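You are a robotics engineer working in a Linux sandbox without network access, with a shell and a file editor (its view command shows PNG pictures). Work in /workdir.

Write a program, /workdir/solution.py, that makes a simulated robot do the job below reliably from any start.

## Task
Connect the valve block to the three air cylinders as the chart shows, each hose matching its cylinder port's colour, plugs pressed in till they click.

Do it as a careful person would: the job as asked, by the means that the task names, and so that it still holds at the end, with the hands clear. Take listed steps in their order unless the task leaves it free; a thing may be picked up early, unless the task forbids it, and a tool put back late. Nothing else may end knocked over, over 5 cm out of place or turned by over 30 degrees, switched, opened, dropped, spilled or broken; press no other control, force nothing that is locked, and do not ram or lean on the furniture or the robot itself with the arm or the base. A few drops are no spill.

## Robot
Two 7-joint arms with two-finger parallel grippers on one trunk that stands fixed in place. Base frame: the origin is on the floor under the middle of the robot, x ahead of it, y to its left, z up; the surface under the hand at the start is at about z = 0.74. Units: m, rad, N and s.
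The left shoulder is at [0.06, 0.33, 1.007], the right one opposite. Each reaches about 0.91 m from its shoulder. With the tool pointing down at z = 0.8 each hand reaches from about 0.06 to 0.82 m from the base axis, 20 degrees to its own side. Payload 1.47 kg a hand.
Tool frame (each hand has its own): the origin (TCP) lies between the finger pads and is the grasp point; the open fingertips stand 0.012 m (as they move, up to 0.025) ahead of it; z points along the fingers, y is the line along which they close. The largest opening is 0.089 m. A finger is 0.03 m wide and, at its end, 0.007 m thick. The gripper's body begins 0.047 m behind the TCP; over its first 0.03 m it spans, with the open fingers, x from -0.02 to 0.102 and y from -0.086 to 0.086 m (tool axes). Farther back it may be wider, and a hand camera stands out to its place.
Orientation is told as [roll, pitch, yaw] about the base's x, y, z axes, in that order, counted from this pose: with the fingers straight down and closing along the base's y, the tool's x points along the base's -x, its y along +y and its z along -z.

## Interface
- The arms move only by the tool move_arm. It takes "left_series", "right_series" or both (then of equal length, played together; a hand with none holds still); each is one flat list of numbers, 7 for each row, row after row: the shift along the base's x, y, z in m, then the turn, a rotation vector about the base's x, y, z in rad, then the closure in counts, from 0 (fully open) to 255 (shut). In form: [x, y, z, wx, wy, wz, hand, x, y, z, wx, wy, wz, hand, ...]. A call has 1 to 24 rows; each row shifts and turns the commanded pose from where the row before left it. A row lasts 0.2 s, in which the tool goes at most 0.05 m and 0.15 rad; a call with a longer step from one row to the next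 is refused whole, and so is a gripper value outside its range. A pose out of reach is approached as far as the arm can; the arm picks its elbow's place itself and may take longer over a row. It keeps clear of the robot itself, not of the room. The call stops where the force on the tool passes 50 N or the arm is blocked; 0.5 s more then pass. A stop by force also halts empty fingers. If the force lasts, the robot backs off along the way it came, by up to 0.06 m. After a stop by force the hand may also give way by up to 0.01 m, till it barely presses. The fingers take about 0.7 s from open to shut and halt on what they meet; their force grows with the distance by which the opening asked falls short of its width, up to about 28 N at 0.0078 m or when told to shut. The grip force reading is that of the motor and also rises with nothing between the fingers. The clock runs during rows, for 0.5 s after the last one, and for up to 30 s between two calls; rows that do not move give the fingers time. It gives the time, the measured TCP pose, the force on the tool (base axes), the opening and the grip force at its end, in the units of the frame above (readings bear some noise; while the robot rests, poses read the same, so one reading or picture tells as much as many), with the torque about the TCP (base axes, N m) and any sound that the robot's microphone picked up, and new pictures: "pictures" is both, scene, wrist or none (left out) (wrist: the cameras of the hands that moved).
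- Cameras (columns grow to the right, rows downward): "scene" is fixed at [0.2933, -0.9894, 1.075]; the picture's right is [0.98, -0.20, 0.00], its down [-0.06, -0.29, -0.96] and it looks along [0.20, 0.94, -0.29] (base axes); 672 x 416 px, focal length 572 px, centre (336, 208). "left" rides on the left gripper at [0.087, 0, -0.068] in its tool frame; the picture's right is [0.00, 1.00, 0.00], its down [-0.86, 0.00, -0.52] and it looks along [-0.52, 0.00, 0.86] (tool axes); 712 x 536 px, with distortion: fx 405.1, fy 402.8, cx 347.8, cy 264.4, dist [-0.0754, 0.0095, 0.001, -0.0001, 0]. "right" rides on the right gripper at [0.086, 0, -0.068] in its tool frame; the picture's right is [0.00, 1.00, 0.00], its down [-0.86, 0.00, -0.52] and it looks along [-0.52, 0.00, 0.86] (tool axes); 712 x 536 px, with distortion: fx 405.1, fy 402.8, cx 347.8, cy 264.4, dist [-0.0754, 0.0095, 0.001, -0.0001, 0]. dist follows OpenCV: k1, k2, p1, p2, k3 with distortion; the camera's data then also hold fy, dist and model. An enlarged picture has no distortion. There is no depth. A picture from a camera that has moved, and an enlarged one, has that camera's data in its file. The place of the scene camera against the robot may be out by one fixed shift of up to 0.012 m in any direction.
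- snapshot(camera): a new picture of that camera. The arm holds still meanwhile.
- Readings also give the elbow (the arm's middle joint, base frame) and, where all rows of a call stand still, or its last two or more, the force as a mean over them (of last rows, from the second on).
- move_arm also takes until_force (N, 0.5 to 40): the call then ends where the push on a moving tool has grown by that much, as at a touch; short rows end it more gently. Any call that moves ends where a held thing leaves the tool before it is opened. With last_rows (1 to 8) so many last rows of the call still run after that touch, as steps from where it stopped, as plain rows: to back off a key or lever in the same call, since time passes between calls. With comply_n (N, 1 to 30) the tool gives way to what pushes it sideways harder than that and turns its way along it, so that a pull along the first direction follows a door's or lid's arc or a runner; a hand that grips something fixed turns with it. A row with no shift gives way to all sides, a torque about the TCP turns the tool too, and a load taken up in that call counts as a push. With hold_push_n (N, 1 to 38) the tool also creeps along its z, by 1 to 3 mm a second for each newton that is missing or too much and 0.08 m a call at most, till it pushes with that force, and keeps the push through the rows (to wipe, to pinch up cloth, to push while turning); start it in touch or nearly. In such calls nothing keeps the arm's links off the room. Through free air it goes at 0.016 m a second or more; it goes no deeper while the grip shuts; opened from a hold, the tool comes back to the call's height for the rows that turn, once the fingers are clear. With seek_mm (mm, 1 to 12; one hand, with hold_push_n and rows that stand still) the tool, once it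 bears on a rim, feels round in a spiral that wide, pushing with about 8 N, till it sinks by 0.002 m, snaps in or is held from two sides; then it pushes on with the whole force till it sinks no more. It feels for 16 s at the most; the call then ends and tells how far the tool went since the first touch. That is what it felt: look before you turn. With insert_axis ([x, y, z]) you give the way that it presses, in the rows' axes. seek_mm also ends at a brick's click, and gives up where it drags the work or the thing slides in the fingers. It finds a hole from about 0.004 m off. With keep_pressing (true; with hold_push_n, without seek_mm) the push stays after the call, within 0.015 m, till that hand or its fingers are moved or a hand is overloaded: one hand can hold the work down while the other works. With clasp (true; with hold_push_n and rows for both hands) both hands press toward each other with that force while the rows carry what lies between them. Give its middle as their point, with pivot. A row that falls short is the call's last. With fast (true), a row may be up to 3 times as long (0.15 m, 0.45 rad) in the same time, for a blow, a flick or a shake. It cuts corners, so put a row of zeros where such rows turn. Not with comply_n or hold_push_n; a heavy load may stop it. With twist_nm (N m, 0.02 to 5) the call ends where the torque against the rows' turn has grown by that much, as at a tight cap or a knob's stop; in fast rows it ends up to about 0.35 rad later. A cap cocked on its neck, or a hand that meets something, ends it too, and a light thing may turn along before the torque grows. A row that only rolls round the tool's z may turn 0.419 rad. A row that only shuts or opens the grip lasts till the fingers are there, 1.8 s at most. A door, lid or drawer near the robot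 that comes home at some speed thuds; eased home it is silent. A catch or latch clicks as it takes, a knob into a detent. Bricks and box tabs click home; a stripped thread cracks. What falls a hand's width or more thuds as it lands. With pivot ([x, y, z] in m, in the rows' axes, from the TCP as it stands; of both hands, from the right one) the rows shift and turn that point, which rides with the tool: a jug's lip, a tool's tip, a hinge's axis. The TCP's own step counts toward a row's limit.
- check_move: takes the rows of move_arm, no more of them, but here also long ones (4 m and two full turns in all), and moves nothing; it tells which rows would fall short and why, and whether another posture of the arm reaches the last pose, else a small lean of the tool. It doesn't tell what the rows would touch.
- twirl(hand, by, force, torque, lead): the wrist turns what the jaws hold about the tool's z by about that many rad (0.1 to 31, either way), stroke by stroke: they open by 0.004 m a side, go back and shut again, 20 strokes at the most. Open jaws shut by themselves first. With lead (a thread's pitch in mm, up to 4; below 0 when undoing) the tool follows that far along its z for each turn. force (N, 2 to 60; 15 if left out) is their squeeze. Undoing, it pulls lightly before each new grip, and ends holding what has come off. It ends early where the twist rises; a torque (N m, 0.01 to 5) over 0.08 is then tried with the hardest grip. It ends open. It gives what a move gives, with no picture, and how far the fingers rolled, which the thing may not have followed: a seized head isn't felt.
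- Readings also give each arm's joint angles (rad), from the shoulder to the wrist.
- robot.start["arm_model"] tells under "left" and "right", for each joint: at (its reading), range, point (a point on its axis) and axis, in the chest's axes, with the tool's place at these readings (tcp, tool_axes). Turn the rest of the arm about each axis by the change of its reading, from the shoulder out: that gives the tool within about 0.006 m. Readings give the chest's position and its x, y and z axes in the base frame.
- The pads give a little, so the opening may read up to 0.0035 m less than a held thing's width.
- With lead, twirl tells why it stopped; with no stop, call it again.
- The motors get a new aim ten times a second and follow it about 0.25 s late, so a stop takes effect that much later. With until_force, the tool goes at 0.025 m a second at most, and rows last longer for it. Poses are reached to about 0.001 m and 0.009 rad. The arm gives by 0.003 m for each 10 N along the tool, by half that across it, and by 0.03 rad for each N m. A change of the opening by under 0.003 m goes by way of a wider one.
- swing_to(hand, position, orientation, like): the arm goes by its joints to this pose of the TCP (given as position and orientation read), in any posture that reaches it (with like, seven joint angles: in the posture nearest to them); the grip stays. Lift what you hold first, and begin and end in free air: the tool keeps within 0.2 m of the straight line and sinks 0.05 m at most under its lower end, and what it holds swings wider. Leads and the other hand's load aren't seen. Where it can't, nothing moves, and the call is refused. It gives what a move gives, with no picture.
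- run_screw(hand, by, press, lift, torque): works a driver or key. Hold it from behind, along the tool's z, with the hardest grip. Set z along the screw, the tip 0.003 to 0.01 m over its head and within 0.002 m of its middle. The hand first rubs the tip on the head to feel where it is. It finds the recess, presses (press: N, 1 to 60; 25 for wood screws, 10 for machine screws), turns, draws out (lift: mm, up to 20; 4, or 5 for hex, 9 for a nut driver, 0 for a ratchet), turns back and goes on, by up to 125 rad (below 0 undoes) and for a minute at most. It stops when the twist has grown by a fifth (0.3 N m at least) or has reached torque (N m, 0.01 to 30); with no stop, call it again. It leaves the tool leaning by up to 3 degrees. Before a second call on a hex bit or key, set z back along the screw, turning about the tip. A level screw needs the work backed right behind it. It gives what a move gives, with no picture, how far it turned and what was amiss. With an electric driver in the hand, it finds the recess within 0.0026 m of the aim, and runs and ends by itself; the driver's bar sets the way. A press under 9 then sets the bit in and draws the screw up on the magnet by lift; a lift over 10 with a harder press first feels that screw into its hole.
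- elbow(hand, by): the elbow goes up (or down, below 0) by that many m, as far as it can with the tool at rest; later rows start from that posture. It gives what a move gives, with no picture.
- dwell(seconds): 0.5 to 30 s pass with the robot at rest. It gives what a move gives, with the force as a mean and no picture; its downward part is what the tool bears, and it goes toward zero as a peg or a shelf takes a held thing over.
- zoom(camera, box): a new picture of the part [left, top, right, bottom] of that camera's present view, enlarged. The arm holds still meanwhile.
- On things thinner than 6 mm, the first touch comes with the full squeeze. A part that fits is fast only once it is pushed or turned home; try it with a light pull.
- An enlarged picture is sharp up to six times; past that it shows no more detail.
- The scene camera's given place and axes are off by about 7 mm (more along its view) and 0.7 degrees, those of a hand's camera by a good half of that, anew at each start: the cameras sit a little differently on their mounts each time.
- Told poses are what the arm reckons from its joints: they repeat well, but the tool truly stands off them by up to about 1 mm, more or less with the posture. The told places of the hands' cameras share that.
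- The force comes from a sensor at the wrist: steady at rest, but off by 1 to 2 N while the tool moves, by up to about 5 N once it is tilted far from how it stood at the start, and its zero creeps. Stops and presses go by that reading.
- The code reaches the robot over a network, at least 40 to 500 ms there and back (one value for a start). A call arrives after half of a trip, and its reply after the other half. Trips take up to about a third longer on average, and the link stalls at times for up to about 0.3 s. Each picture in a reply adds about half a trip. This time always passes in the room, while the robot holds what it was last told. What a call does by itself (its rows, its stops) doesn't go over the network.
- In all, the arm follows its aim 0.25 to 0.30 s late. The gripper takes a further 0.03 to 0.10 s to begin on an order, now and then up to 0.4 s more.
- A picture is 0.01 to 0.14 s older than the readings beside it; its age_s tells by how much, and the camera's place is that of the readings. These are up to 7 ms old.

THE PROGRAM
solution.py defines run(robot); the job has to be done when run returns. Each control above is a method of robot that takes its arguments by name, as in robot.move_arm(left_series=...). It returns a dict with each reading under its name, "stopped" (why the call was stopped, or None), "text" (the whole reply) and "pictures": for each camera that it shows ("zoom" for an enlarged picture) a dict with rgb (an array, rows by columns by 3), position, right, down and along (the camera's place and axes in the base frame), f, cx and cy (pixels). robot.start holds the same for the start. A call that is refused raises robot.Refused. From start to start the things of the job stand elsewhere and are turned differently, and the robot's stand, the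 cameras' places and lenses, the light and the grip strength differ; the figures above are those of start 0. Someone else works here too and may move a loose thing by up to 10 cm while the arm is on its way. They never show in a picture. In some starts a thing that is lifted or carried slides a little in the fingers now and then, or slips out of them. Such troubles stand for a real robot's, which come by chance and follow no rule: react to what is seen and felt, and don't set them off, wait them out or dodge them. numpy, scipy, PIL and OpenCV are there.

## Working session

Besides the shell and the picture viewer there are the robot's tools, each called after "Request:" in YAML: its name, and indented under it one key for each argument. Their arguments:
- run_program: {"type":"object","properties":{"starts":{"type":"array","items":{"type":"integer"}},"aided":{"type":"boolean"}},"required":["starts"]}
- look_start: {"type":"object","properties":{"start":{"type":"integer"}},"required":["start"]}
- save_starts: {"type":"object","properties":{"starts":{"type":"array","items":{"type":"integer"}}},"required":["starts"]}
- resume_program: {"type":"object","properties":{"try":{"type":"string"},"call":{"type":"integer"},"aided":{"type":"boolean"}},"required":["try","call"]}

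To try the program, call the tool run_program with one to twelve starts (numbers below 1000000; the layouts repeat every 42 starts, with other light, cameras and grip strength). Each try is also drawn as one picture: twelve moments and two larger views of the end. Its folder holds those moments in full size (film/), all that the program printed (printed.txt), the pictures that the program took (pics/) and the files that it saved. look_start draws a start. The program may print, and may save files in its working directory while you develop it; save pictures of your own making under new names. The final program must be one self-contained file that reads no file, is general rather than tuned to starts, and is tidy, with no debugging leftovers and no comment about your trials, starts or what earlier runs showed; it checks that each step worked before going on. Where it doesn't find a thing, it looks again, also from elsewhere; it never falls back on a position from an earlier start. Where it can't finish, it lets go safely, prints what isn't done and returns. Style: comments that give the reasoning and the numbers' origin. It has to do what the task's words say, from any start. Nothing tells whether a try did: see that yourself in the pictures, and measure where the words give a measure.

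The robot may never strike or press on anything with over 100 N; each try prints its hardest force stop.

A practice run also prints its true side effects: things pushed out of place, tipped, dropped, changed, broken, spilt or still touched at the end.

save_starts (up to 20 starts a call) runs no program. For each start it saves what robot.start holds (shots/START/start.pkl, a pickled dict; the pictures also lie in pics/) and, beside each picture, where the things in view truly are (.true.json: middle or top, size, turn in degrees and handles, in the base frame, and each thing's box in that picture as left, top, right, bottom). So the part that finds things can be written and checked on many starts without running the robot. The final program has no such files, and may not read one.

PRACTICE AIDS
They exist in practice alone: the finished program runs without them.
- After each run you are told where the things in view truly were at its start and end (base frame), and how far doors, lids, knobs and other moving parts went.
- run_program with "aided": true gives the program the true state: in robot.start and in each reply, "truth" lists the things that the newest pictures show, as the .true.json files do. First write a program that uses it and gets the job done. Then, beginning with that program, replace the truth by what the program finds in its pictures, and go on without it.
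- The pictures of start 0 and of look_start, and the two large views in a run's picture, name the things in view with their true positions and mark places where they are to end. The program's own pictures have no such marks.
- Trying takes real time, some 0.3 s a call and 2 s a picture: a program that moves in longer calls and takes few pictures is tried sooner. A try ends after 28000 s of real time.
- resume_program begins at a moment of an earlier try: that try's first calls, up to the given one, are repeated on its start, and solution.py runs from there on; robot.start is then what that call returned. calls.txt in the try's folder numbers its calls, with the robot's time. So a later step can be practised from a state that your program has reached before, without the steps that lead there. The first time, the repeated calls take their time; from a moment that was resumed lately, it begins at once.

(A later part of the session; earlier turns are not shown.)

```bash
cd /workdir/dev; cat p/g_plan.py; sed -n 1,300p p/h_job.py
```

```text
# ---------------------------------------------------------------- choosing grips and approaches

OPENING = 0.026                 # 6 mm of play on each side of a barrel
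OUTLINE = hand_points(OPENING)
ANGLES = (56, 62, 68)           # between fingers and pin: with less the hand's body meets the hose,
#                                 with more it meets the fixture once the plug is upright
BEHIND = 0.0035                 # the pads keep off this much of the barrel, to let it go home
BITES = (0.009, 0.0072, 0.0056, 0.004)      # 0.0056 is the most that the table allows
HOVER = 0.02                    # height of the pin's tip over its port before the last descent
HOLDING, LATCH = 0.006, 0.009   # depths of the pin: the port holds it, it meets the latch
# Aims round a port, along and across the hand. The chamfer catches a pin from 1.3 mm off, and
# the camera that watches from the side is least sure across.
SEARCH = np.array([(0, 0, 0), (0, 2, 0), (0, -2, 0), (2, 0, 0), (-2, 0, 0), (0, 4, 0), (0, -4, 0)]) / 1000


def gripping(plug, angle, roll, behind, bite):
    """The tool's pose for a grip on the barrel.

    The tool leans back over the hose so that its z makes the angle with the pin, and is rolled
    round the plug. The pads' leading corner lies that far behind the barrel's face, and their
    lowest corner reaches by the bite past the barrel's axis."""
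    way = plug.way
    up = about(way, roll) @ unit(Z + 1e-3 * X - way * (way @ (Z + 1e-3 * X)))
    cos, sin = np.cos(np.radians(angle)), np.sin(np.radians(angle))
    x, z = -sin * way - cos * up, cos * way - sin * up
    corner = plug.at(PIN_L + behind) + (max(0.030 * cos, 0) - bite) * up
    return corner + 0.015 * x - 0.025 * z, np.array([x, np.cross(z, x), z]).T


def crowding(pose, width, spheres):
    """How deep (m) the hand stands in the spheres."""
    if not len(spheres):
        return 0.0
    return max(0.0, (spheres[:, 3] - hand_gaps(pose, width, spheres[:, :3]).min(1)).max())


def grips(arm, plug, angles, behind, bites, solid, soft):
    """The free grips on a plug as (cost, pose, joints 0.05 m above it), the best first.

    Solid spheres (plugs) may not be met; soft ones (hoses) may be brushed, but not pinched.
    The first angle is the one wished for; the bite is the first that keeps the pads clear."""
    solid, soft = (s[norm(s[:, :3] - plug.tip) < 0.3] for s in (solid, soft))
    both, found = np.concatenate([solid, soft]), []
    for angle, roll in itertools.product(angles, range(-180, 180, 15)):
        for bite in bites:
            pose = position, axes = gripping(plug, angle, roll, behind, bite)
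            if axes[2, 2] < -0.45 and arm.room.gaps(position + OUTLINE @ axes.T).min() > 0.001:
                break
        else:
            continue
        above = [(position + height * Z, axes) for height in (0, 0.012, 0.025, 0.05)]
        if any(crowding(p, OPENING, solid) > 0.001 for p in above):
            continue
        if any(arm.room.gaps(p + OUTLINE @ axes.T).min() < 0.001 for p, _ in above[1:]):
            continue
        # What lies between the pads' faces would be taken along.
        local = np.abs((both[:, :3] - position) @ axes - (0, 0, 0.004)) - (.015, OPENING / 2, .021)
        if (both[:, 3] - local.max(1)).max(initial=0) > 0.001:
            continue
        joints = arm.solve(pose)
        high = None if joints is None else arm.solve(above[-1], joints)
        if high is None or arm.link_gaps(arm.shapes([joints, high])[2]).min() < 0.005:
            continue
        cost = (abs(angle - angles[0]) / 20 + abs(axes[2, 1]) + 1.0 * (bite == bites[-1])
                + 60 * crowding(pose, OPENING, soft)
                + 200 * crowding(pose, OPENING, soft[norm(soft[:, :3] - position) < 0.04]))
        found.append((cost, pose, high))
    return sorted(found, key=lambda grip: grip[0])


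def in_hand(colour, angle):
    """A plug in the tool frame, as the usual grip at that angle holds it."""
    plug = Plug(colour, np.zeros(3), X)
    return plug.seen_from(gripping(plug, angle, 0, BEHIND, 0.0056))


def centred(held):
    """A held plug moved into the middle plane between the pads, as closing them does."""
    return Plug(held.colour, held.tip * (1, 0, 1), held.way * (1, 0, 1))


def upright(held, tip, azimuth):
    """The tool's pose that stands the held plug upright with its tip there."""
    axes = leaning(azimuth, np.degrees(np.arctan2(-held.way[0], held.way[2])))
    return tip - axes @ held.tip, axes


def entries(arm, held, key, solid, soft, azimuths=range(-90, 91, 10), depth=PIN_L):
    """The free ways into a port as (cost, azimuth, outer point, joints there), the best first.

    The hand comes in like a spear from the outer point, so that it parts standing hoses
    and can leave the same way."""
    port, found = arm.room.ports[key], []
    for azimuth in azimuths:
        back = -about(Z, azimuth) @ X
        outer = port + HOVER * Z + (0.05 if key[0] == "valve" else 0.11) * (back + 0.4 * Z)
        tips = [port - depth * Z, port + HOVER * Z, (port + HOVER * Z + outer) / 2, outer]
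        poses = [upright(held, tip, azimuth) for tip in tips]
        pins = np.linspace(tips[1], outer, 12)
        body = OUTLINE[OUTLINE[:, 2] < -0.02]
        gap = arm.room.gaps(poses[0][0] + body @ poses[0][1].T).min()
        if len(solid):
            gap = min(gap, (norm(pins[:, None] - solid[:, :3]) - solid[:, 3]).min() - BARREL_R,
                      *((hand_gaps(pose, OPENING, solid[:, :3]).min(1) - solid[:, 3]).min()
                        for pose in poses))
        low = arm.solve(poses[0]) if gap > 0.002 else None
        joints = None if low is None else arm.solve(poses[-1], low)
        if joints is None or np.abs(joints - low).max() > 0.9:
            continue
        if arm.link_gaps(arm.shapes([low, joints])[2]).min() < 0.005:
            continue
        brushed = sum((hand_gaps(pose, OPENING, soft[:, :3]).min(1) < 0.008).sum() for pose in poses)
        wanted = -arm.side * (10 if key[0] == "valve" else 40)
        cost = 150 * max(0.012 - gap, 0) + 0.02 * brushed + abs(azimuth - wanted) / 100
        cost += 0.3 * np.abs(joints - low).max() + 0.5 * abs(low[2])
        found.append((cost, azimuth, outer, joints))
    return sorted(found, key=lambda entry: entry[0])


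def level(held, goal):
    """The tool's pose that lays the held plug like the goal, fingers as steep as they can be."""
    def frame(way, down):
        side = unit(np.cross(way, down))
        return np.array([way, side, np.cross(way, side)]).T

    axes = frame(goal.way, -Z) @ frame(held.way, Z).T
    position = goal.tip - axes @ held.tip
    lowest = (position + OUTLINE @ axes.T)[:, 2].min()
    return position + max(TABLE + 0.002 - lowest, 0) * Z, axes


def resting_places(arm, colour, reach, anchor, others):
    """Places for a plug on the arm's side of the table where it can take it up again, the best
    first. The hose is held at that reach behind the plug's tip; the anchor is the port that
    holds its other end, if any; others are spheres to keep away from."""
    room, places = arm.room, []
    for _ in range(1000):
        tip = room.place(arm.chance.uniform(-0.08, 0.2), arm.side * arm.chance.uniform(0.17, 0.48),
                         TABLE + BARREL_R)
        if anchor is None:
            twist = arm.chance.uniform(-110, 110)
            way, cost = about(Z, twist) @ -X, abs(twist) / 80
        else:
            # A hose lies slack, and stays put, if its plug points away at about 0.27 m.
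            out, twist = (tip - anchor) * (1, 1, 0), arm.chance.uniform(-50, 50)
            way, cost = about(Z, twist) @ unit(out), ((norm(out) - 0.27) / 0.05) ** 2 + abs(twist) / 60
        plug = Plug(colour, tip, way)
        line = plug.at(np.array([0, 0.02, 0.04, 0.07, 0.11, max(reach, 0.11)])) + 0.02 * Z
        free = min(norm(line[:3, None] - others[:, :3]).min(initial=9), 0.06)
        clear = min(room.gaps(line + 0.01 * Z).min(), 0.035)
        # A released plug springs aside, so the wrist should have 0.1 m of its reach to spare.
        stretch = norm(plug.at(max(reach, 0.17)) + 0.21 * Z - arm.points[0]) - 0.62
        places.append((cost + 80 * (0.06 - free) + 200 * (0.035 - clear) + 40 * max(stretch, 0), plug))
    for _, plug in sorted(places, key=lambda place: place[0])[:250]:
        position, axes = gripping(plug, ANGLES[0], 0, BEHIND, 0.0056)
        if arm.free_posture((position + 0.04 * Z, axes), brushing=True) is not None:
            yield plug


# ---------------------------------------------------------------- the job

class Job:
    """Looks, takes the one step that is due, and looks again, till the chart is met."""

    def __init__(self, robot):
        link, self.room = Link(robot), Room()
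        left, right = Arm(link, self.room, "left"), Arm(link, self.room, "right")
        left.other, right.other = right, left
        self.arms = {"blue": left, "red": right}    # each takes the hoses that lie on its side
        self.wanted = []                    # the chart's hoses as (colour, first port, second port)
        self.seated = {}                    # the colour of the plug that has clicked into a port
        self.hoses = {colour: [] for colour in COLOURS}
        self.views = {}                     # of each colour whose hoses were not touched since
        self.cleared = 0                    # how often a hose was lifted off the fixture
        self.tries = collections.Counter()  # for each port, the effort spent on a hose's second end

    # ------------------------------------------------------------ the survey

    def first_sight(self, sights, read):
        """Try each (eye, target) with either hand till the picture can be read."""
        for (eye, target), arm, azimuth in itertools.product(sights, self.arms.values(), (0, 25, -25)):
            pose = Camera.pose(np.array(eye), np.array(target), azimuth)
            try:
                arm.other.park()
                joints = arm.free_posture(pose)
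                if joints is not None:
                    arm.travel(pose, joints)
                    view = arm.picture()
                    return view, read(view)
            except Trouble:
                continue
        raise Trouble("the valve block or the chart was not found")

    def survey(self):
        """Find the fixture and the chart, calibrate both cameras on the ports, read the chart."""
        room = self.room
        room.clear()
        for arm in self.arms.values():
            arm.grip(OPENING)
        _, place = self.first_sight([((x, y, 1.22), (x + 0.08, y, PORT_Z))
                                     for y in (0.05, 0.2, -0.1) for x in (0.52, 0.42)], find_fixture)
        room.add_fixture(*place)
        room.add_box((0.27, -2, 0), (2, 2, 1.02))       # the chart stands somewhere in here
        chart_view, chart = self.first_sight(
            [(room.place(x, y, 1.15), room.place(0.36, y, 0.87))
             for x in (0.0, 0.06) for y in (0.08, -0.08, 0.24)], Chart)
        self.furnish(place, chart)
        ports, views = np.array(list(room.ports.values())), []
        for arm in self.arms.values():
            # Near and far views tell a camera's shift from its turn.
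            arm.other.park()
            views += arm.tour(arm.viewpoints(ports, 5, (0.2, 0.27), 50)
                              + arm.viewpoints(ports, 3, (0.38, 0.48)))
        place = calibrate(views, place)
        chart_view.aim()
        chart = Chart(chart_view)
        self.furnish(place, chart)
        order = chart.cylinder_order(views, room)
        lines = [(colour, valve, order[cylinder]) for colour, valve, cylinder in chart.hoses]
        # Each arm serves the ports that are farthest from it first, while the way is still free.
        # Of a hose's two ports the nearer comes first, so that its other plug stays on the table.
        lines.sort(key=lambda line: (self.arms[line[0]].side * PORTS[line[0], line[2]][1],
                                     COLOURS.index(line[0])))
        self.wanted = [(colour, *sorted([("valve", valve), (colour, cylinder)],
                                        key=lambda key: -self.arms[colour].side * PORTS[key][1]))
                       for colour, valve, cylinder in lines]

    def furnish(self, place, chart):
        self.room.clear()
        self.room.add_fixture(*place)
        self.room.add_chart(chart.corner, chart.axes, chart.WIDTH, chart.HEIGHT)

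    # ------------------------------------------------------------ looking at the hoses

    def all_hoses(self):
        return [hose for colour in COLOURS for hose in self.hoses[colour]]

    def hose_at(self, key):
        return next((hose for hose in self.hoses[self.seated[key]] if key in hose.ports), None)

    def field(self, side):
        """Points over that side of the table and in the space where connected hoses arch."""
        table = itertools.product(np.linspace(-.13, .33, 8), side * np.linspace(.04, .53, 9), [.75])
        arches = itertools.product((-.02, .08, .18), (-.12, 0, .12), (.81, .88, .95))
        points = np.array([self.room.place(*point) for point in (*table, *arches)])
        return points[self.room.gaps(points) > 0.005]

    def look(self, colour):
        """Find the hoses of that colour, with more views for as long as something is unclear."""
        arm = self.arms[colour]
        arm.other.park()
        known = [hose.course[::6] for hose in self.hoses[colour]]
        views = arm.tour(arm.viewpoints(np.concatenate([self.field(arm.side)] + known), 6, (.38, .52)))
        earlier = self.hoses[colour]
        for attempt in range(3):
            self.note_empty_ports(views)
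            seated = self.standing_plugs(colour)
            loose = find_plugs(views, self.room, colour, seated)[:7 - len(seated)]
            hoses = find_hoses(views, self.room, seated + loose,
                               lambda first, second: self.expected(first, second, earlier))
            unclear = [hose for hose in hoses if len(hose.plugs) < 2 or (hose.ports and hose.margin < 8)]
            pressing = len(hoses) < 3 or any(hose.ports for hose in unclear)
            if attempt == 2 or not (pressing or (unclear and attempt == 0)):
                break
            if len(hoses) < 3:
                arm = arm if attempt == 0 else arm.other
                arm.other.park()
                views += arm.tour(arm.viewpoints(self.field(arm.side), 4, (0.4, 0.55)))
            else:
                points = np.concatenate([self.whereabouts(hose) for hose in unclear])
                middle = (points.min(0) + points.max(0)) / 2
                views += arm.tour(arm.viewpoints(points, 3, (0.28, 0.45), 35),
                                  middle, norm(points - middle).max() + 0.02)
        self.hoses[colour], self.views[colour] = hoses, views
        # The same views show how the connected hoses of the other colour stand by now.
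        other = COLOURS[1 - COLOURS.index(colour)]
        if other not in self.views:
            arches = find_hoses(views, self.room, self.standing_plugs(other),
                                lambda first, second: self.expected(first, second, []))
            self.hoses[other] = arches + [hose for hose in self.hoses[other] if not hose.ports]
        self.note_obstacles()

    def whereabouts(self, hose):
        """Points along a hose and, if a plug is missing, round where its course ends."""
        around = hose.course[-1] + np.random.default_rng(0).normal(0, 0.03, (40, 3))
        around = around[self.room.gaps(around) > 0.003] if len(hose.plugs) < 2 else around[:0]
        return np.concatenate([hose.course[::5], around[:15]])

    def standing_plugs(self, colour):
        return [standing(self.room, colour, key) for key in self.seated if self.seated[key] == colour]

    def note_empty_ports(self, views):
        """A plug has come out again if it is not seen while the port's hole is."""
        for key, colour in list(self.seated.items()):
            if rise_in_port(views, self.room, colour, key)[1] > 1.5 and sum(
                    np.isfinite(port_pixel(view, key[0], self.room.ports[key])[0]) for view in views) > 1:
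                del self.seated[key]

    def note_obstacles(self):
        points = np.concatenate([np.zeros((0, 3))] + [hose.course[::2] for hose in self.all_hoses()])
        self.room.hoses = points[points[:, 2] > PORT_Z + 0.015]
        self.room.posts = np.reshape([self.room.ports[key] + BARREL_L * Z for key in self.seated],
                                     (-1, 3))

    def expected(self, first, second, earlier):
        """What speaks for two plugs sharing a hose apart from the pictures, in units of cost."""
        if first.port or second.port:
            return 12 * any({first.port, second.port} == set(line[1:]) for line in self.wanted)
        for hose in earlier:
            if sum(norm(plug.tip - old.tip) < 0.006 for plug in (first, second) for old in hose.plugs) == 2:
                return min(hose.margin, 12)
        # A hose that has not been used lies in a U with its plugs side by side.
        apart = first.middle() - second.middle()
        return 6 * (first.way @ second.way > 0.98 and abs(norm(apart) - 0.047) < 0.006
                    and abs(apart @ first.way) < 0.008)

    def obstacles(self, hose=None, plug=None, point=None):
        """The plugs and the hoses as spheres, less what is to be gripped: the plug, and its
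        hose round the point. Without a point, all that is loose of that hose is left out."""
        solid = [p.spheres() for colour in COLOURS for p in self.standing_plugs(colour)]
        soft = [NO_SPHERES]
        for other in self.all_hoses():
            if other is not hose or point is not None:
                solid += [p.spheres() for p in other.plugs if p is not plug and not p.port]
                spheres = other.spheres()
                soft.append(spheres[norm(spheres[:, :3] - point) > 0.04] if other is hose else spheres)
        return np.concatenate([NO_SPHERES] + solid), np.concatenate(soft)

    # ------------------------------------------------------------ deciding

    def missing(self):
        """The chart's hoses that are not in yet, or whose two plugs are not of one hose."""
        def crossed(first, second):
            hose = self.hose_at(first) if self.seated[first] in self.views else None
            return hose and second not in hose.ports and len(hose.plugs) == 2 and hose.margin > 8

        return [(colour, first, second) for colour, first, second in self.wanted
                if first not in self.seated or second not in self.seated or crossed(first, second)]

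    def step(self):
        """Do the next thing; True once all is done and has been seen to be so."""
        if not self.wanted:
            return self.survey()
        missing = self.missing()
        for colour in COLOURS:
            due = not missing or colour == missing[0][0] or not self.hoses[colour]
            if due and colour not in self.views:
                return self.look(colour)
        if not missing:
            return self.check_seats()
        colour, first, second = missing[0]
        for hose in self.all_hoses():
            if not hose.ports and self.cleared < 6 and self.lies_on_fixture(hose):
                if hose.colour not in self.views:
                    return self.look(hose.colour)
                self.cleared += 1
                return self.shift(hose, hose.plugs[0], HOSE_L / 2)
        if first in self.seated and second in self.seated:
            return self.pull_out(second)
        if second in self.seated:
            first, second = second, first
        if first in self.seated:
            hose = self.hose_at(first)
            if len(hose.ports) == 2:
                return self.pull_out(next(key for key in hose.ports if key != first))
            self.tries[second] += 3 - len(hose.plugs)
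            if self.tries[second] > 6:      # the free end is not to be had: begin this hose anew
                del self.tries[second]
                return self.pull_out(first)
            if len(hose.plugs) < 2:
                return self.shift(hose, None, 0.02)
            return self.connect([(hose, next(plug for plug in hose.plugs if not plug.port))], second)
        ends = [(hose, plug) for hose in self.hoses[colour] if not hose.ports for plug in hose.plugs]
        if not ends:
            del self.views[colour]
            raise Trouble(f"no loose {colour} hose was found")
        return self.connect(ends, first)

    def lies_on_fixture(self, hose):
        ports = np.array(list(self.room.ports.values()))
        points = np.concatenate([hose.course] + [plug.spheres()[:, :3] for plug in hose.plugs])
        return norm(points[points[:, 2] > PORT_Z - 0.004][:, None] - ports).min(initial=9) < 0.03

    def connect(self, ends, key):
        """Bring the best of these ends (hose, plug) into the port, or else to a better place."""
        colour, side = ends[0][0].colour, self.arms[ends[0][0].colour].side

        def awkward(end):
            # A hose on top of it would be carried off, and those nearer the fixture be swept up.
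            hose, plug = end
            return (4 * sum(hose.lies_under(other) for other in self.all_hoses())
                    + 8 * side * self.room.local(plug.tip)[1] + (len(hose.plugs) < 2)
                    + 6 * side * self.room.local(hose.course)[:, 1].mean())

        options = []
        for arm, extra in ((self.arms[colour], 0), (self.arms[colour].other, 2.5)):
            angles = [angle for angle in ANGLES
                      if entries(arm, in_hand(colour, angle), key, *self.obstacles(ends[0][0]))]
            for hose, plug in ends:
                found = grips(arm, plug, angles, BEHIND, BITES, *self.obstacles(hose, plug, plug.at(.04)))
                options += [(awkward((hose, plug)) + extra + cost, arm, hose, plug, pose, joints)
                            for cost, pose, joints in found[:3]]
            if options:
                break
        best = min(ends, key=awkward)
        # A little chance keeps a grip that fails from being tried again and again.
        option = min(options, key=lambda option: option[0] + arm.chance.uniform(0, 0.2), default=None)
        if option is None or option[0] > awkward(best) + 4:
            return self.shift(*best, 0.03)
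        _, arm, hose, plug, pose, joints = option
        held = self.take_plug(arm, plug, pose, joints)
        self.deliver(arm, hose, held, key)

    # ------------------------------------------------------------ handling

    def take_plug(self, arm, plug, pose, joints):
        """Grip and lift a loose plug, after a last look; gives it in the tool frame."""
        views = self.views.pop(plug.colour)
        arm.other.park()
        arm.travel((pose[0] + 0.05 * Z, pose[1]), joints)
        near = arm.close_up(plug.middle(), 0.04)
        fresh = fit_plug(views + [near] * 3, plug, sinking(self.room), 0.001, 0.05)
        if plug_misfit([near], plug.colour, fresh.tip[None], fresh.way[None])[0, 0] > 1.6:
            raise Trouble("the plug is no longer where it was")
        fresh = levelled(fresh)
        spin = turn(np.cross(plug.way, fresh.way))
        position, axes = fresh.middle() + spin @ (pose[0] - plug.middle()), spin @ pose[1]
        position[2] += max(0.001 - self.room.gaps(position + OUTLINE @ axes.T).min(), 0)
        self.close_on(arm, position, axes)
        if abs(arm.width() - 2 * BARREL_R) > 0.003:
            arm.grip(OPENING)
            raise Trouble("the fingers did not close on the barrel")
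        held = fresh.seen_from(arm.pose())
        arm.slide(arm.pose()[0] + 0.05 * Z)
        return centred(held)

    def close_on(self, arm, position, axes):
        arm.slide(position + 0.02 * Z, axes)
        arm.slide(position, axes, step=0.005, until_force=7)
        if norm(arm.pose()[0] - position) > 0.004:
            raise Trouble("the fingers met something on their way down")
        arm.grip(0)

    def carry(self, arm, held, anchor, pose, joints, highest=0.87):
        """Swing with a held plug: low, so that its hose stays down, and within the hose's reach."""
        def wish(position, axes):
            tip = position + axes @ held.tip
            cost = 40 * np.maximum(tip[:, 2] - highest, 0)
            cost += 100 * np.maximum(0.03 - self.room.gaps(tip), 0)
            cost += 400 * np.maximum(0.03 - norm(tip[:, None] - self.room.posts).min(1, initial=9), 0)
            return cost if anchor is None else cost + 100 * np.maximum(norm(tip - anchor) - 0.28, 0)

        if arm.holds():
            arm.travel(pose, joints, wish)
        if not arm.holds():
            raise Trouble("the hose slipped out of the fingers")
```

```bash
cd /workdir/dev; sed -n 300,600p p/h_job.py; cat log.py; cat mk.sh off.py t29.py
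```

```text
    def anchor(self, hose):
        """The place of the port that holds the other end of a hose in the hand, if any."""
        return next((self.room.ports[key] for key in hose.ports if key in self.seated), None)

    def deliver(self, arm, hose, held, key):
        """Press the held plug into the port; if that fails, lay it down for a new grip."""
        self.forget(hose)
        try:
            found = entries(arm, held, key, *self.obstacles())
            if not found:
                raise Trouble("there is no way into the port with this grip")
            _, azimuth, outer, joints = found[0]
            self.carry(arm, held, self.anchor(hose), upright(held, outer, azimuth), joints)
            self.press_in(arm, held, key, azimuth)
        except Trouble:
            if arm.holds():
                arm.other.park()
                self.lay_down(arm, held, self.anchor(hose))
            raise

    def forget(self, hose):
        """A hose in the hand is no longer where it was seen."""
        self.views.pop(hose.colour, None)
        self.hoses[hose.colour] = [other for other in self.hoses[hose.colour] if other is not hose]
        self.note_obstacles()

    def press_in(self, arm, held, key, azimuth):
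        """From the outer point: hover over the port, have the other hand's camera measure the
        plug, press till it clicks, let go. The hand ends at the outer point in any case."""
        port, outer, usual, depth = self.room.ports[key], arm.pose(), held, 0
        try:
            for offset in SEARCH:
                held = self.hover(arm, held, key, azimuth)
                offset = about(Z, azimuth) @ offset
                if depth < -0.002:          # a hose lay on the port: sweep it off with the pin
                    arm.slide(*upright(held, port + 5 * offset + 0.0015 * Z, azimuth), until_force=3)
                arm.slide(*upright(held, port + offset + 0.0015 * Z, azimuth), step=0.01)
                clicked, depth = self.press(arm, held)
                if not clicked and depth > HOLDING:
                    # The port holds the plug by now, so the fingers can take it anew.
                    held = usual
                    arm.grip(OPENING)
                    arm.slide(*upright(held, port - min(depth, LATCH) * Z, azimuth), until_force=6)
                    arm.grip(0)
                    clicked, depth = self.press(arm, held)
                if clicked:
                    self.seated[key] = held.colour
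                    return self.let_go(arm)
                arm.slide(arm.pose()[0] + (depth + HOVER) * Z, step=0.01)
            raise Trouble("the plug did not click in")
        finally:
            self.note_obstacles()
            self.withdraw(arm, outer)

    def hover(self, arm, held, key, azimuth):
        """Stand the plug over its port; gives it in the tool frame as it is measured there."""
        port = self.room.ports[key]
        for _ in range(4):
            pose = upright(held, port + HOVER * Z, azimuth)
            arm.slide(*pose, until_force=6)
            if norm(arm.pose()[0] - pose[0]) > 0.005 or not arm.holds():
                raise Trouble("the plug did not get over its port")
            before, held = held, self.measure(arm, held)
            position, axes = upright(held, port - LATCH * Z, azimuth)
            if (self.room.gaps(position + OUTLINE @ axes.T).min() < -0.002
                    or not entries(arm, held, key, *self.obstacles(), [azimuth], LATCH)):
                break
            if norm(held.tip - before.tip) < 0.004 and held.way @ before.way > np.cos(0.1):
                return held                 # else measure again after the large correction
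        raise Trouble("the plug has slid too far in the fingers")

    def press(self, arm, held):
        """Push the plug down a row at a time; gives whether it clicked and how deep its pin is.

        The arm gives about 1 mm for each N here. A pin that meets the chamfer slides in under
        5 N if the hand yields sideways, and the latch takes about 12 N."""
        rest, force, clicked = arm.force(), np.zeros(3), False
        for _ in range(20):
            reply = arm.rows([(*0.0006 * force[:2], -0.003, 0, 0, 0)])
            clicked |= bool(re.search(r"heard:.*(snap|click)", reply["text"]))
            force, depth = arm.force() - rest, PORT_Z - held.carried(arm.pose()).tip[2]
            if force[2] > (5 if clicked else 7 if depth < 0.0035 else 22) or depth > PIN_L + 0.006:
                break
        arm.rows([(*0.0006 * force[:2], 0.0009 * force[2], 0, 0, 0)])       # take the load off
        return clicked, depth

    def withdraw(self, arm, outer):
        """Back to the outer pose and, with empty fingers, farther out from among the hoses."""
        arm.slide(*outer, until_force=6)
        farther = outer[0] - 0.06 * outer[1][:, 2], outer[1]
        joints = None if arm.holds() else arm.solve(farther, arm.joints())
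        if joints is not None and arm.gaps(*arm.shapes(joints))[0] > 0.02:
            arm.slide(*farther, until_force=6)

    def let_go(self, arm):
        """Open, and draw back along the fingers till they are clear of the plug."""
        arm.grip(OPENING)
        position, axes = arm.pose()
        arm.slide(position - 0.035 * axes[:, 2])

    def measure(self, arm, held):
        """The held plug as the other hand's camera shows it from the side, in the tool frame."""
        pose, watcher, views = arm.pose(), arm.other, []
        guess, across = held.carried(pose), pose[1][:, 1]

        def penalty(tips, ways):            # the pads keep the barrel in their middle plane
            off = (tips - Plug.MIDDLE * ways - pose[0]) @ across
            return 0.04 * ((off / 0.0007) ** 2 + (ways @ across / 0.03) ** 2
                           + (norm(tips - guess.tip) / 0.01) ** 2)

        pin, blockers = guess.at(np.array([0, 0.008, 0.016])), np.concatenate(self.obstacles())
        blockers[:, 3] += 0.004
        for attempt in range(4):
            if attempt:
                views += watcher.tour(watcher.viewpoints(pin, 1, (0.22, 0.48), 10,
                                                         1e3 * np.outer(across, across), blockers),
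                                      pin[2], 0.04)
            elif Camera.shows(watcher.pose(), pin).all() and norm(watcher.pose()[0] - pin[0]) < 0.42:
                views.append(watcher.close_up(pin[2], 0.04))
            if views:
                plug = fit_plug(views[-1:], guess, penalty, 0.004, 0.2, 20)
                pinned = (views[-1].inside("brass", plug.at(np.array([.002, .005]))) > 0.001).all()
                if plug.misfit < 1.55 and pinned and abs(views[-1].axes[:, 2] @ across) > 0.4:
                    return centred(plug.seen_from(pose))
        if not arm.holds():
            raise Trouble("the plug slipped out of the fingers")
        return held

    def shift(self, hose, plug, distance):
        """Take the hose about that far from one end and lay that end where it is easy to grip."""
        colour, course, options = hose.colour, hose.course_from(plug), []
        del self.views[colour]
        unseen = 0 if plug else max(HOSE_L - STEP * len(course), 0)
        # Where a port holds the other end, only the last third can be lifted clear and carried.
        last = min(int((HOSE_L / 3 - unseen) / STEP) if hose.ports else 99, len(course) - 3)
        for arm in (self.arms[colour], self.arms[colour].other):
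            for index in sorted(range(3, last, 2), key=lambda index: abs(index * STEP - distance)):
                way = unit(course[index - 2] - course[index + 2])
                piece = Plug(colour, course[index] + (PIN_L + 0.015) * way, way)
                found = grips(arm, piece, (90, 70, 110), 0, (0.008, 0.004, 0.002, 0.0005, -0.001),
                              *self.obstacles(hose, None, course[index]))
                options += [(cost + 10 * abs(index * STEP - distance) + arm.chance.uniform(0, 0.5),
                             arm, index, pose, joints) for cost, pose, joints in found[:1]]
                if len(options) == 5:
                    break
            if options:
                break
        else:
            raise Trouble(f"a {colour} hose cannot be reached")
        _, arm, index, (position, axes), joints = min(options, key=lambda option: option[0])
        arm.other.park()
        arm.travel((position + 0.05 * Z, axes), joints)
        if arm.close_up(course[index], 0.04).inside(colour, course[index]) < -0.004:
            raise Trouble("the hose is no longer where it was")
        # The hose is so thin that the fingertips have to go right down to the table.
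        if course[index][2] < TABLE + 0.005:
            position[2] += TABLE - 0.001 - (position + OUTLINE @ axes.T)[:, 2].min()
        self.close_on(arm, position, axes)
        end = course[0] + (min(unseen, 0.1) + Plug.LENGTH) * unit(course[0] - course[1])
        held = Plug(colour, end, end - course[index]).seen_from(arm.pose())
        self.forget(hose)
        lifted = arm.pose()[0] + norm(held.tip) * Z
        if arm.slide(lifted, until_force=6)["stopped"]:
            arm.slide(position, axes, until_force=6)
            arm.grip(OPENING)
            raise Trouble("the hose is caught somewhere")
        self.lay_down(arm, held, self.anchor(hose))

    def lay_down(self, arm, held, anchor):
        """Lay the held end on a free part of the table, trailing out what hangs from the hand."""
        reach, refusals = norm(held.tip), 0
        for goal in resting_places(self.arms[held.colour], held.colour, reach, anchor,
                                   np.concatenate(self.obstacles())):
            position, axes = level(held, goal)
            above = position + max(reach - 0.06, 0) * goal.way + (reach + 0.02) * Z, axes
            joints = arm.free_posture(above, brushing=True)
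            if (joints is None or arm.solve((position, axes), joints) is None
                    or self.room.gaps(position + OUTLINE @ axes.T).min() < 0.001):
                continue
            try:
                self.carry(arm, held, anchor, above, joints, max(above[0][2], 0.87))
            except Refusal:
                refusals += 1
                if refusals < 4:
                    continue
                raise
            arm.slide(position, axes, until_force=6)
            arm.grip(OPENING)
            arm.slide(arm.pose()[0] + 0.05 * Z)
            return
        raise Trouble("there is no place to lay the hose down")

    def seize(self, key, rise=0.0):
        """Grip the plug that stands in the port, coming as the hand leaves after pressing one in.

        Gives the arm, the plug in its tool frame and the outer pose."""
        colour = self.seated[key]
        solid, soft = self.obstacles()
        solid = solid[norm((solid[:, :3] - self.room.ports[key])[:, :2]) > 0.001]
        for angle, arm in itertools.product(ANGLES, (self.arms[colour], self.arms[colour].other)):
            held = in_hand(colour, angle)
            for _, azimuth, outer, joints in entries(arm, held, key, solid, soft)[:1]:
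                self.views.pop(colour, None)
                arm.other.park()
                arm.travel(upright(held, outer, azimuth), joints)
                outer = arm.pose()
                position, axes = upright(held, standing(self.room, colour, key, rise).tip, azimuth)
                arm.slide(position - 0.035 * axes[:, 2], axes, until_force=6)
                arm.slide(position, axes, until_force=6)
                if norm(arm.pose()[0] - position) > 0.004:
                    arm.slide(*outer, until_force=6)
                    raise Trouble("the fingers did not get round the plug")
                arm.grip(0)
                return arm, held, outer
        raise Trouble("a plug in its port cannot be reached")

    def pull_out(self, key):
        """Take a plug out of a port to which its hose does not belong, and lay it down."""
        hose = self.hose_at(key)
        arm, held, outer = self.seize(key)
        arm.slide(arm.pose()[0] + (PIN_L + HOVER) * Z, step=0.005, until_force=25)
        del self.seated[key]
        self.forget(hose)
        self.withdraw(arm, outer)
        self.lay_down(arm, held, self.anchor(hose))

    def check_seats(self):
        """Look closely at every plug, and press again the first that stands proud of its port."""
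        views = []
        for arm in self.arms.values():
            arm.other.park()
            plugs = np.array([self.room.ports[key] + Z * BARREL_L / 2 for key in self.seated
                              if arm.side * PORTS[key][1] >= 0])
            views += arm.tour(arm.viewpoints(plugs, 3, (0.28, 0.45), 20), plugs.mean(0), 0.11)
        for key, colour in self.seated.items():
            rise, misfit = rise_in_port(views, self.room, colour, key)
            if rise > 0.0016 and misfit < 1.5:
                arm, held, outer = self.seize(key, rise)
                self.press(arm, held)
                self.let_go(arm)
                self.withdraw(arm, outer)
                return False
        self.note_empty_ports(views)
        if len(self.seated) < len(PORTS):
            self.views.clear()
        return len(self.seated) == len(PORTS)

    def come_clear(self):
        """Let go of whatever is held, low over the table beside the fixture, and raise the hands."""
        for arm in self.arms.values():
            if arm.holds():
                x, y, z = self.room.local(arm.pose()[0])
                if abs(y) < 0.2:
                    arm.slide(self.room.place(min(x, 0.05), 0.22 * arm.side, max(z, 0.86)), until_force=4)
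                arm.slide(arm.pose()[0] * (1, 1, 0) + TABLE * Z, until_force=4)
            if arm.closure == 255:
                arm.grip(OPENING)
            position, axes = arm.pose()
            if self.room.gaps(position + OUTLINE @ axes.T).min() < 0.025:
                arm.slide(position + 0.04 * Z, until_force=10)


def run(robot):
    job, last_trouble = Job(robot), None
    # Without mishaps the job takes about 30 steps: a look before each of the twelve plugs.
    for _ in range(120):
        try:
            job.come_clear()
            if job.step():
                break
        except Trouble as trouble:
            last_trouble = trouble
    else:
        left = [f"{colour} hose from {first} to {second}" for colour, first, second in job.missing()]
        print("Not done:", "; ".join(left) or "checking the job", f"({last_trouble})")
    for action in (job.come_clear, *(arm.park for arm in job.arms.values())):
        try:
            action()
        except Trouble as trouble:
            print("A hand may not be clear:", trouble)


# ======== development logging (not part of the final program)
import builtins, time, json, traceback, sys
_f=open('log.txt','a'); _meta=open('meta.jsonl','a'); NC=[0]; STACK=['']; LK=[None]
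np.set_printoptions(precision=4,suppress=True,linewidth=220)
def log(*a): builtins.print('%4d %6.1f'%(NC[0],LK[0].readings['t'] if LK[0] else 0),' '*len(STACK),*a,file=_f); _f.flush()
def meta(**k): _meta.write(json.dumps(k,default=lambda o:o.tolist())+'\n'); _meta.flush()
def things():
    T=LK[0].readings.get('truth'); return (T['things'] if isinstance(T,dict) else T) or []
def near_truth(p):
    T=[t for t in things() if 'plug' in t['name']]
    if not T: return ''
    t=min(T,key=lambda t:norm(p.at(.021)-t['centre'])); return 'err %s tilt %d/%d'%(np.round((p.at(.021)-t['centre'])*1e3,1),t['tilt'],np.degrees(np.arccos(abs(p.way[2]))))
_call=Link.call; PR=[]
def call(s,control,**kw):
    if LK[0] is None: meta(model=s.robot.start['arm_model'],chest=s.robot.start['chest position'])
    LK[0]=s; q0=[s.readings[h+'_joint angles'] for h in('left','right')]
    try: r=_call(s,control,**kw)
    except Refusal as e:
        log('REFUSED',str(e)[:60],kw.get('hand'),np.round(q0[kw.get('hand')=='right'],2),np.round(kw.get('like',0),2)); meta(swing=kw,q0=q0,q1=None,tag=STACK[-1]); raise
    NC[0]+=1
    if control=='swing_to':
        q1=r[kw['hand']+'_joint angles']; meta(swing=kw,q0=q0,q1=q1,tag=STACK[-1],call=NC[0])
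        if np.abs(np.array(q1)-kw['like']).max()>0.35: log('POSTURE',np.round(q1,2),np.round(kw['like'],2))
        if norm(np.array(r[kw['hand']+'_position'])-kw['position'])>0.009: log('EARLY',np.round(r[kw['hand']+'_position'],3),'for',np.round(kw['position'],3))
    if control in('snapshot','zoom'): meta(n=NC[0],tag=STACK[-1],camera=kw['camera'],r={k:v for k,v in s.readings.items() if k not in('pictures','text','arm_model') and 'times' not in k})
    heard=[l for l in r['text'].split('\n') if 'heard' in l]
    h=kw.get('hand') or ('left' if 'left_series' in kw else 'right')
    if STACK[-1]=='press': PR.append((r[h+'_position'][2],r[h+'_contact_force'],'S' if heard else ''))
    elif r['stopped'] or heard: log('STOP',control,(r['stopped'] or '')[:170],heard,r.get(h+'_contact_force'))
    return r
Link.call=call
def P(p): return p if not isinstance(p,Plug) else '<%s %s %s %.2f>'%(p.port or '',np.round(p.middle(),3),np.round(p.way,2),p.misfit)
def wrap(name,before=None,after=None):
    f=getattr(Job,name)
    def g(s,*a,**k):
        if before: log(name,before(s,*a))
        STACK.append(name)
        try: r=f(s,*a,**k)
        except Trouble as e:
            if name=='step': log('TROUBLE',e)
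            raise
        finally: STACK.pop()
        if after: after(s,r,*a)
        return r
    setattr(Job,name,g)
def scene(s,P0=None,half=0.3):
    sc=LK[0].robot.start['pictures']['scene']; d=(s.room.place(0.08,0,0.86) if P0 is None else P0)-sc['position']; z=d@sc['along']; u=sc['cx']+sc['f']*(d@sc['right'])/z; v=sc['cy']+sc['f']*(d@sc['down'])/z
    w=min(335,max(56,sc['f']*half/z)); h=w*0.618; u=np.clip(u,w,672-w); v=np.clip(v,h,416-h); STACK.append('scene'); LK[0].call('zoom',camera='scene',box=[int(x) for x in(u-w,v-h,u+w,v+h)]); STACK.pop()
_furnish=Job.furnish
def furnish(s,place,chart):
    _furnish(s,place,chart); meta(cal=[place]+[a.camera.error for a in s.arms.values()],cast=[None if a.camera.cast is None else [float(x) for x in a.camera.cast] for a in s.arms.values()],chart=[chart.corner,chart.axes]); log('furnish',place,chart.corner-s.room.origin)
Job.furnish=furnish
def surveyed(s,r):
    for a in s.arms.values(): log(np.round(a.camera.error*1e3,1))
    log(s.wanted)
def looked(s,r,c):
    meta(look=c,upto=NC[0],views=len(s.views[c]),seated=[[*k,v] for k,v in s.seated.items()],hoses=[dict(plugs=[[p.colour,p.tip,p.way,p.port] for p in h.plugs],course=np.round(h.course,4),margin=h.margin) for h in s.all_hoses()])
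    for h in s.hoses[c]: log('  hose m=%.0f'%h.margin,*[P(p) for p in h.plugs],'under' if any(h.lies_under(o) for o in s.all_hoses()) else '','top %.2f'%h.course[:,2].max())
    if s.seated: log('  rises',' '.join('%s%d:%.1f/%.1f'%(k[0][0],k[1],*(np.array(rise_in_port(s.views[c],s.room,v,k))*[1e3,1])) for k,v in s.seated.items()))
wrap('step'); wrap('survey',after=surveyed); wrap('look',lambda s,c:c,looked)
wrap('connect',lambda s,e,k:(len(e),k))
wrap('take_plug',lambda s,a,p,pose,q:(a.name,P(p),'angle %.0f'%np.degrees(np.arccos(p.way@pose[1][:,2])),np.round(q,1)),lambda s,r,a,*_:log('  held',np.round(r.tip*1e3,1),np.round(r.way,2),'w',a.width()))
wrap('close_on',after=lambda s,r,a,*_:log('  shut w',a.width(),'F',a.reading('contact_force')))
wrap('press_in',lambda s,a,h,k,az:(k,az,np.round(a.joints(),1)),lambda s,*_:scene(s))
wrap('measure',after=lambda s,r,a,h:log('  measured d',np.round((r.tip-h.tip)*1e3,1),'dpitch %.1f'%np.degrees(np.cross(h.way,r.way)[1]),'BLIND' if r is h else '',near_truth(r.carried(a.pose()))))
_press=Job.press
def press(s,a,h):
    PR.clear(); F0=a.force(); p0=a.pose(); STACK.append('press')
    try: r=_press(s,a,h)
    finally: STACK.pop()
    t=h.carried(a.pose()).tip; k=min(s.room.ports,key=lambda k:norm(s.room.ports[k]-t)); e=s.room.ports[k]-t; y=a.pose()[1][:,1]
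    log('  PRESS',a.name,r[0],'depth %.1f'%(r[1]*1e3),'off along %.1f across %.1f'%(e@np.cross(y,Z)*1e3,e@y*1e3),'Fend',np.round(a.force()-F0,1),'|',' '.join('%.0f/%.0f%s'%((p0[0][2]-z)*1e3,f[2]-F0[2],c) for z,f,c in PR))
    if not r[0]: scene(s,t,0.1)
    return r
Job.press=press
wrap('let_go',lambda s,a:scene(s,a.pose()[0]+0.05*Z,0.25) or '')
wrap('shift',lambda s,h,p,d:(h.colour,P(p),d)); wrap('lay_down',lambda s,a,h,an:(a.name,np.round(h.tip,3)),lambda s,r,a,*_:(log('  laid',a.pose()[0]),scene(s,a.pose()[0])))
wrap('seize',lambda s,*a:a); wrap('pull_out',lambda s,k:k); wrap('check_seats',lambda s:'')
_fit=fit_plug
def fit_plug(views,guess,*a):
    p=_fit(views,guess,*a)
    if STACK[-1]=='take_plug': log('  refit',np.round((p.tip-guess.tip)*1e3,1),'%.2f'%p.misfit,np.round(plug_misfit(views[-1:],p.colour,p.tip[None],p.way[None])[0,0],2),near_truth(p))
    if STACK[-1]=='measure': log('  watch misfit %.2f'%p.misfit,'sight',np.round(views[-1].axes[:,2],2),'%.2f'%norm(views[-1].position-p.tip))
    return p
_rise=rise_in_port
def rise_in_port(views,room,c,k):
    r=_rise(views,room,c,k)
    if STACK[-1]=='check_seats': log('  seat',k,np.round(r[0]*1e3,1),np.round(r[1],2))
    return r
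_step=Job.step; LIMIT=globals().get('LIMIT',70); TR=[0,0]
class Enough(Exception): pass
def step(s):
    TR[1]+=1
    if TR[1]>LIMIT or TR[0]>14: raise Enough()
    try: return _step(s)
    except Trouble: TR[0]+=1; raise
Job.step=step
_run=run
def run(robot):
    t=time.time()
    try: _run(robot); log('END real %d s'%(time.time()-t))
    except Enough: log('ENOUGH real %d s'%(time.time()-t))
    except Exception: log('CRASH',traceback.format_exc())
#!/bin/bash
# mk.sh [LIMIT]: development build with logging
cd /workdir/dev; cat p/[a-h]_*.py > core.py; (cat core.py; echo; echo "LIMIT=${1:-70}"; cat log.py) > ../solution.py; python3 -m pyflakes core.py 2>/dev/null; python3 -c "import ast;ast.parse(open('/workdir/solution.py').read())"; wc -l core.py
"Offline replay of a logged run."
import sys,glob,json,pickle,time,re; sys.path.insert(0,'/workdir/dev')
from core import *
from mont import mont
np.set_printoptions(precision=4,suppress=True,linewidth=200)
def load(f):
    p=json.load(open(f[:-4]+'.json')); p['rgb']=cv2.imread(f)[...,::-1].copy(); return p
class Fake:
    class Refused(Exception): pass
    def __init__(s): s.start=pickle.load(open('/workdir/shots/0/start.pkl','rb'))
class Run:
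    def __init__(s,run):
        s.dir=f'/workdir/runs/{run}'; F={int(f.split('/')[-1].split('_')[0]):f for f in glob.glob(s.dir+'/pics/*.png')}
        s.all=M=[json.loads(l) for l in open(s.dir+'/meta.jsonl')]; s.M=[m for m in M if 'n' in m]
        for m,n in zip(s.M,sorted(n for n in F if n>0)): m['file']=F[n]
        s.by={m['n']:m for m in s.M}
        robot=Fake()
        for m in M:
            if 'model' in m: robot.start['arm_model']=m['model']; robot.start['chest position']=m['chest']
        s.job=Job(robot); s.room=s.job.room; s.arm={a.name:a for a in s.job.arms.values()}; s.link=s.arm['left'].link
        for c in M:
            if 'cal' in c:
                for h,e,k in zip(('left','right'),c['cal'][1:],c['cast']): s.arm[h].camera.error=np.array(e); s.arm[h].camera.cast=k
                s.room.clear(); s.room.add_fixture(*c['cal'][0]); s.room.add_chart(np.array(c['chart'][0]),np.array(c['chart'][1]),Chart.WIDTH,Chart.HEIGHT)
        s.looks=[m for m in M if 'look' in m]
        if len(s.arm['left'].camera.error)==13:
            import os
            c=[c for c in M if 'cal' in c][-1]; f=s.dir+'/cal14.pkl'
            for a in s.arm.values(): a.camera.error=np.zeros(14)
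            if not os.path.exists(f):
                place=calibrate([s.view(m['n']) for m in s.M if m['tag']=='survey'][2:],np.array(c['cal'][0])); pickle.dump((place,[a.camera.error for a in s.arm.values()]),open(f,'wb'))
            place,E=pickle.load(open(f,'rb'))
            for a,e in zip(s.arm.values(),E): a.camera.error=e
            s.room.clear(); s.room.add_fixture(*place); s.room.add_chart(np.array(c['chart'][0]),np.array(c['chart'][1]),Chart.WIDTH,Chart.HEIGHT)
    def at(s,n):
        "State as of picture n (readings) and the last look before it"
        m=s.by[max(k for k in s.by if k<=n)]; s.link.readings.update(m['r'])
        L=[l for l in s.looks if l['upto']<=n]
        if L:
            l=L[-1]; j=s.job; j.seated={(a,b):c for a,b,c in l['seated']}; j.hoses={c:[] for c in COLOURS}
            for h in l['hoses']:
                P=[Plug(c,t,w,tuple(p) if p else None) for c,t,w,p in h['plugs']]; j.hoses[P[0].colour].append(Hose(P,np.array(h['course']),h['margin']))
            j.note_obstacles()
        return s.job
    def view(s,n):
        m=s.by[n]; s.link.readings.update(m['r']); p=load(m['file']); v=s.arm[m['camera']].view(p); v.n=n
        v.rgb=p['rgb'] if p.get('dist') is None else cv2.undistort(p['rgb'],v.lens,np.array(p['dist'])); return v
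    def look_ns(s,k):
        l=s.looks[k]; return [m['n'] for m in s.M if m['n']<=l['upto'] and m['tag']=='look'][-l['views']:]
    def truth(s,ns):
        P=[]
        for n in ns:
            T=s.by[n]['r'].get('truth') or []; T=T['things'] if isinstance(T,dict) else T; h=None
            for t in T:
                if 'plug' in t['name']:
                    a=np.radians(t['yaw']-90); d=np.radians(90-t['tilt']); u=np.array([np.cos(a)*np.cos(d),np.sin(a)*np.cos(d),-np.sin(d)])
                    p=Plug(t['name'].split()[0],np.array(t['centre'])+0.021*u,u); p.hose=h; p.raw=t
                    if all(norm(p.at(.021)-o.at(.021))>0.004 for o in P): P.append(p)
                else: h=np.array(t['centre'])
        return P
def draw(v,plugs=(),curves=()):
    im=v.rgb.copy()
    for k,c in enumerate(curves): cv2.polylines(im,[(v.project(c)[0]*4).astype(np.int32)],False,[(0,255,0),(255,255,0),(0,255,255),(255,0,255),(255,255,255),(255,128,0)][k%6],1,cv2.LINE_AA,2)
    for p in plugs:
        a,b=(v.project(p.at(np.array([0,.05])))[0]*4).astype(int); cv2.line(im,tuple(map(int,a)),tuple(map(int,b)),(255,255,255),1,cv2.LINE_AA,2); cv2.circle(im,tuple(map(int,a)),8,(0,255,0),-1,cv2.LINE_AA,2)
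    cv2.putText(im,str(v.n),(5,25),0,0.9,(255,255,0),2)
    return im
"t29.py run:call ...: redo looks (first 6 views) and draw"
from off import *
ims=[]
for a in sys.argv[1:]:
    run,n=a.split(':'); R=Run(run); n=int(n); k=[l['upto'] for l in R.looks].index(n); ns=R.look_ns(k)[:6]; job=R.at(n); col=R.looks[k]['look']; V=[R.view(x) for x in ns]
    seated=job.standing_plugs(col); P=find_plugs(V,job.room,col,seated); H=find_hoses(V,job.room,seated+P[:7-len(seated)],lambda a,b:job.expected(a,b,[]))
    print(a)
    for h in H: print('  ',[(p.port or np.round(job.room.local(p.middle()),3),np.round(p.way,1),round(p.misfit,2),np.sum([pin_seen(v,p) for v in V],0)) for p in h.plugs],round(h.margin),len(h.course))
    odd=[h for h in H if len(h.plugs)<2] or H; c=np.concatenate([h.course for h in odd]).mean(0)
    V.sort(key=lambda v:-np.isfinite(v.inside(col,np.concatenate([h.course for h in odd]))).sum())
    for v in V[:4]:
        im=draw(v,[p for h in H for p in h.plugs],[h.course for h in H])
        u=v.project(c)[0].astype(int); u=np.clip(u,[150,130],[562,406]); im=cv2.resize(im[u[1]-130:u[1]+130,u[0]-150:u[0]+150],None,fx=1.5,fy=1.5); cv2.putText(im,a[4:],(5,25),0,0.7,(255,255,0),2); ims.append(im)
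mont(ims,4,'/workdir/view/a.png',1.0)
```

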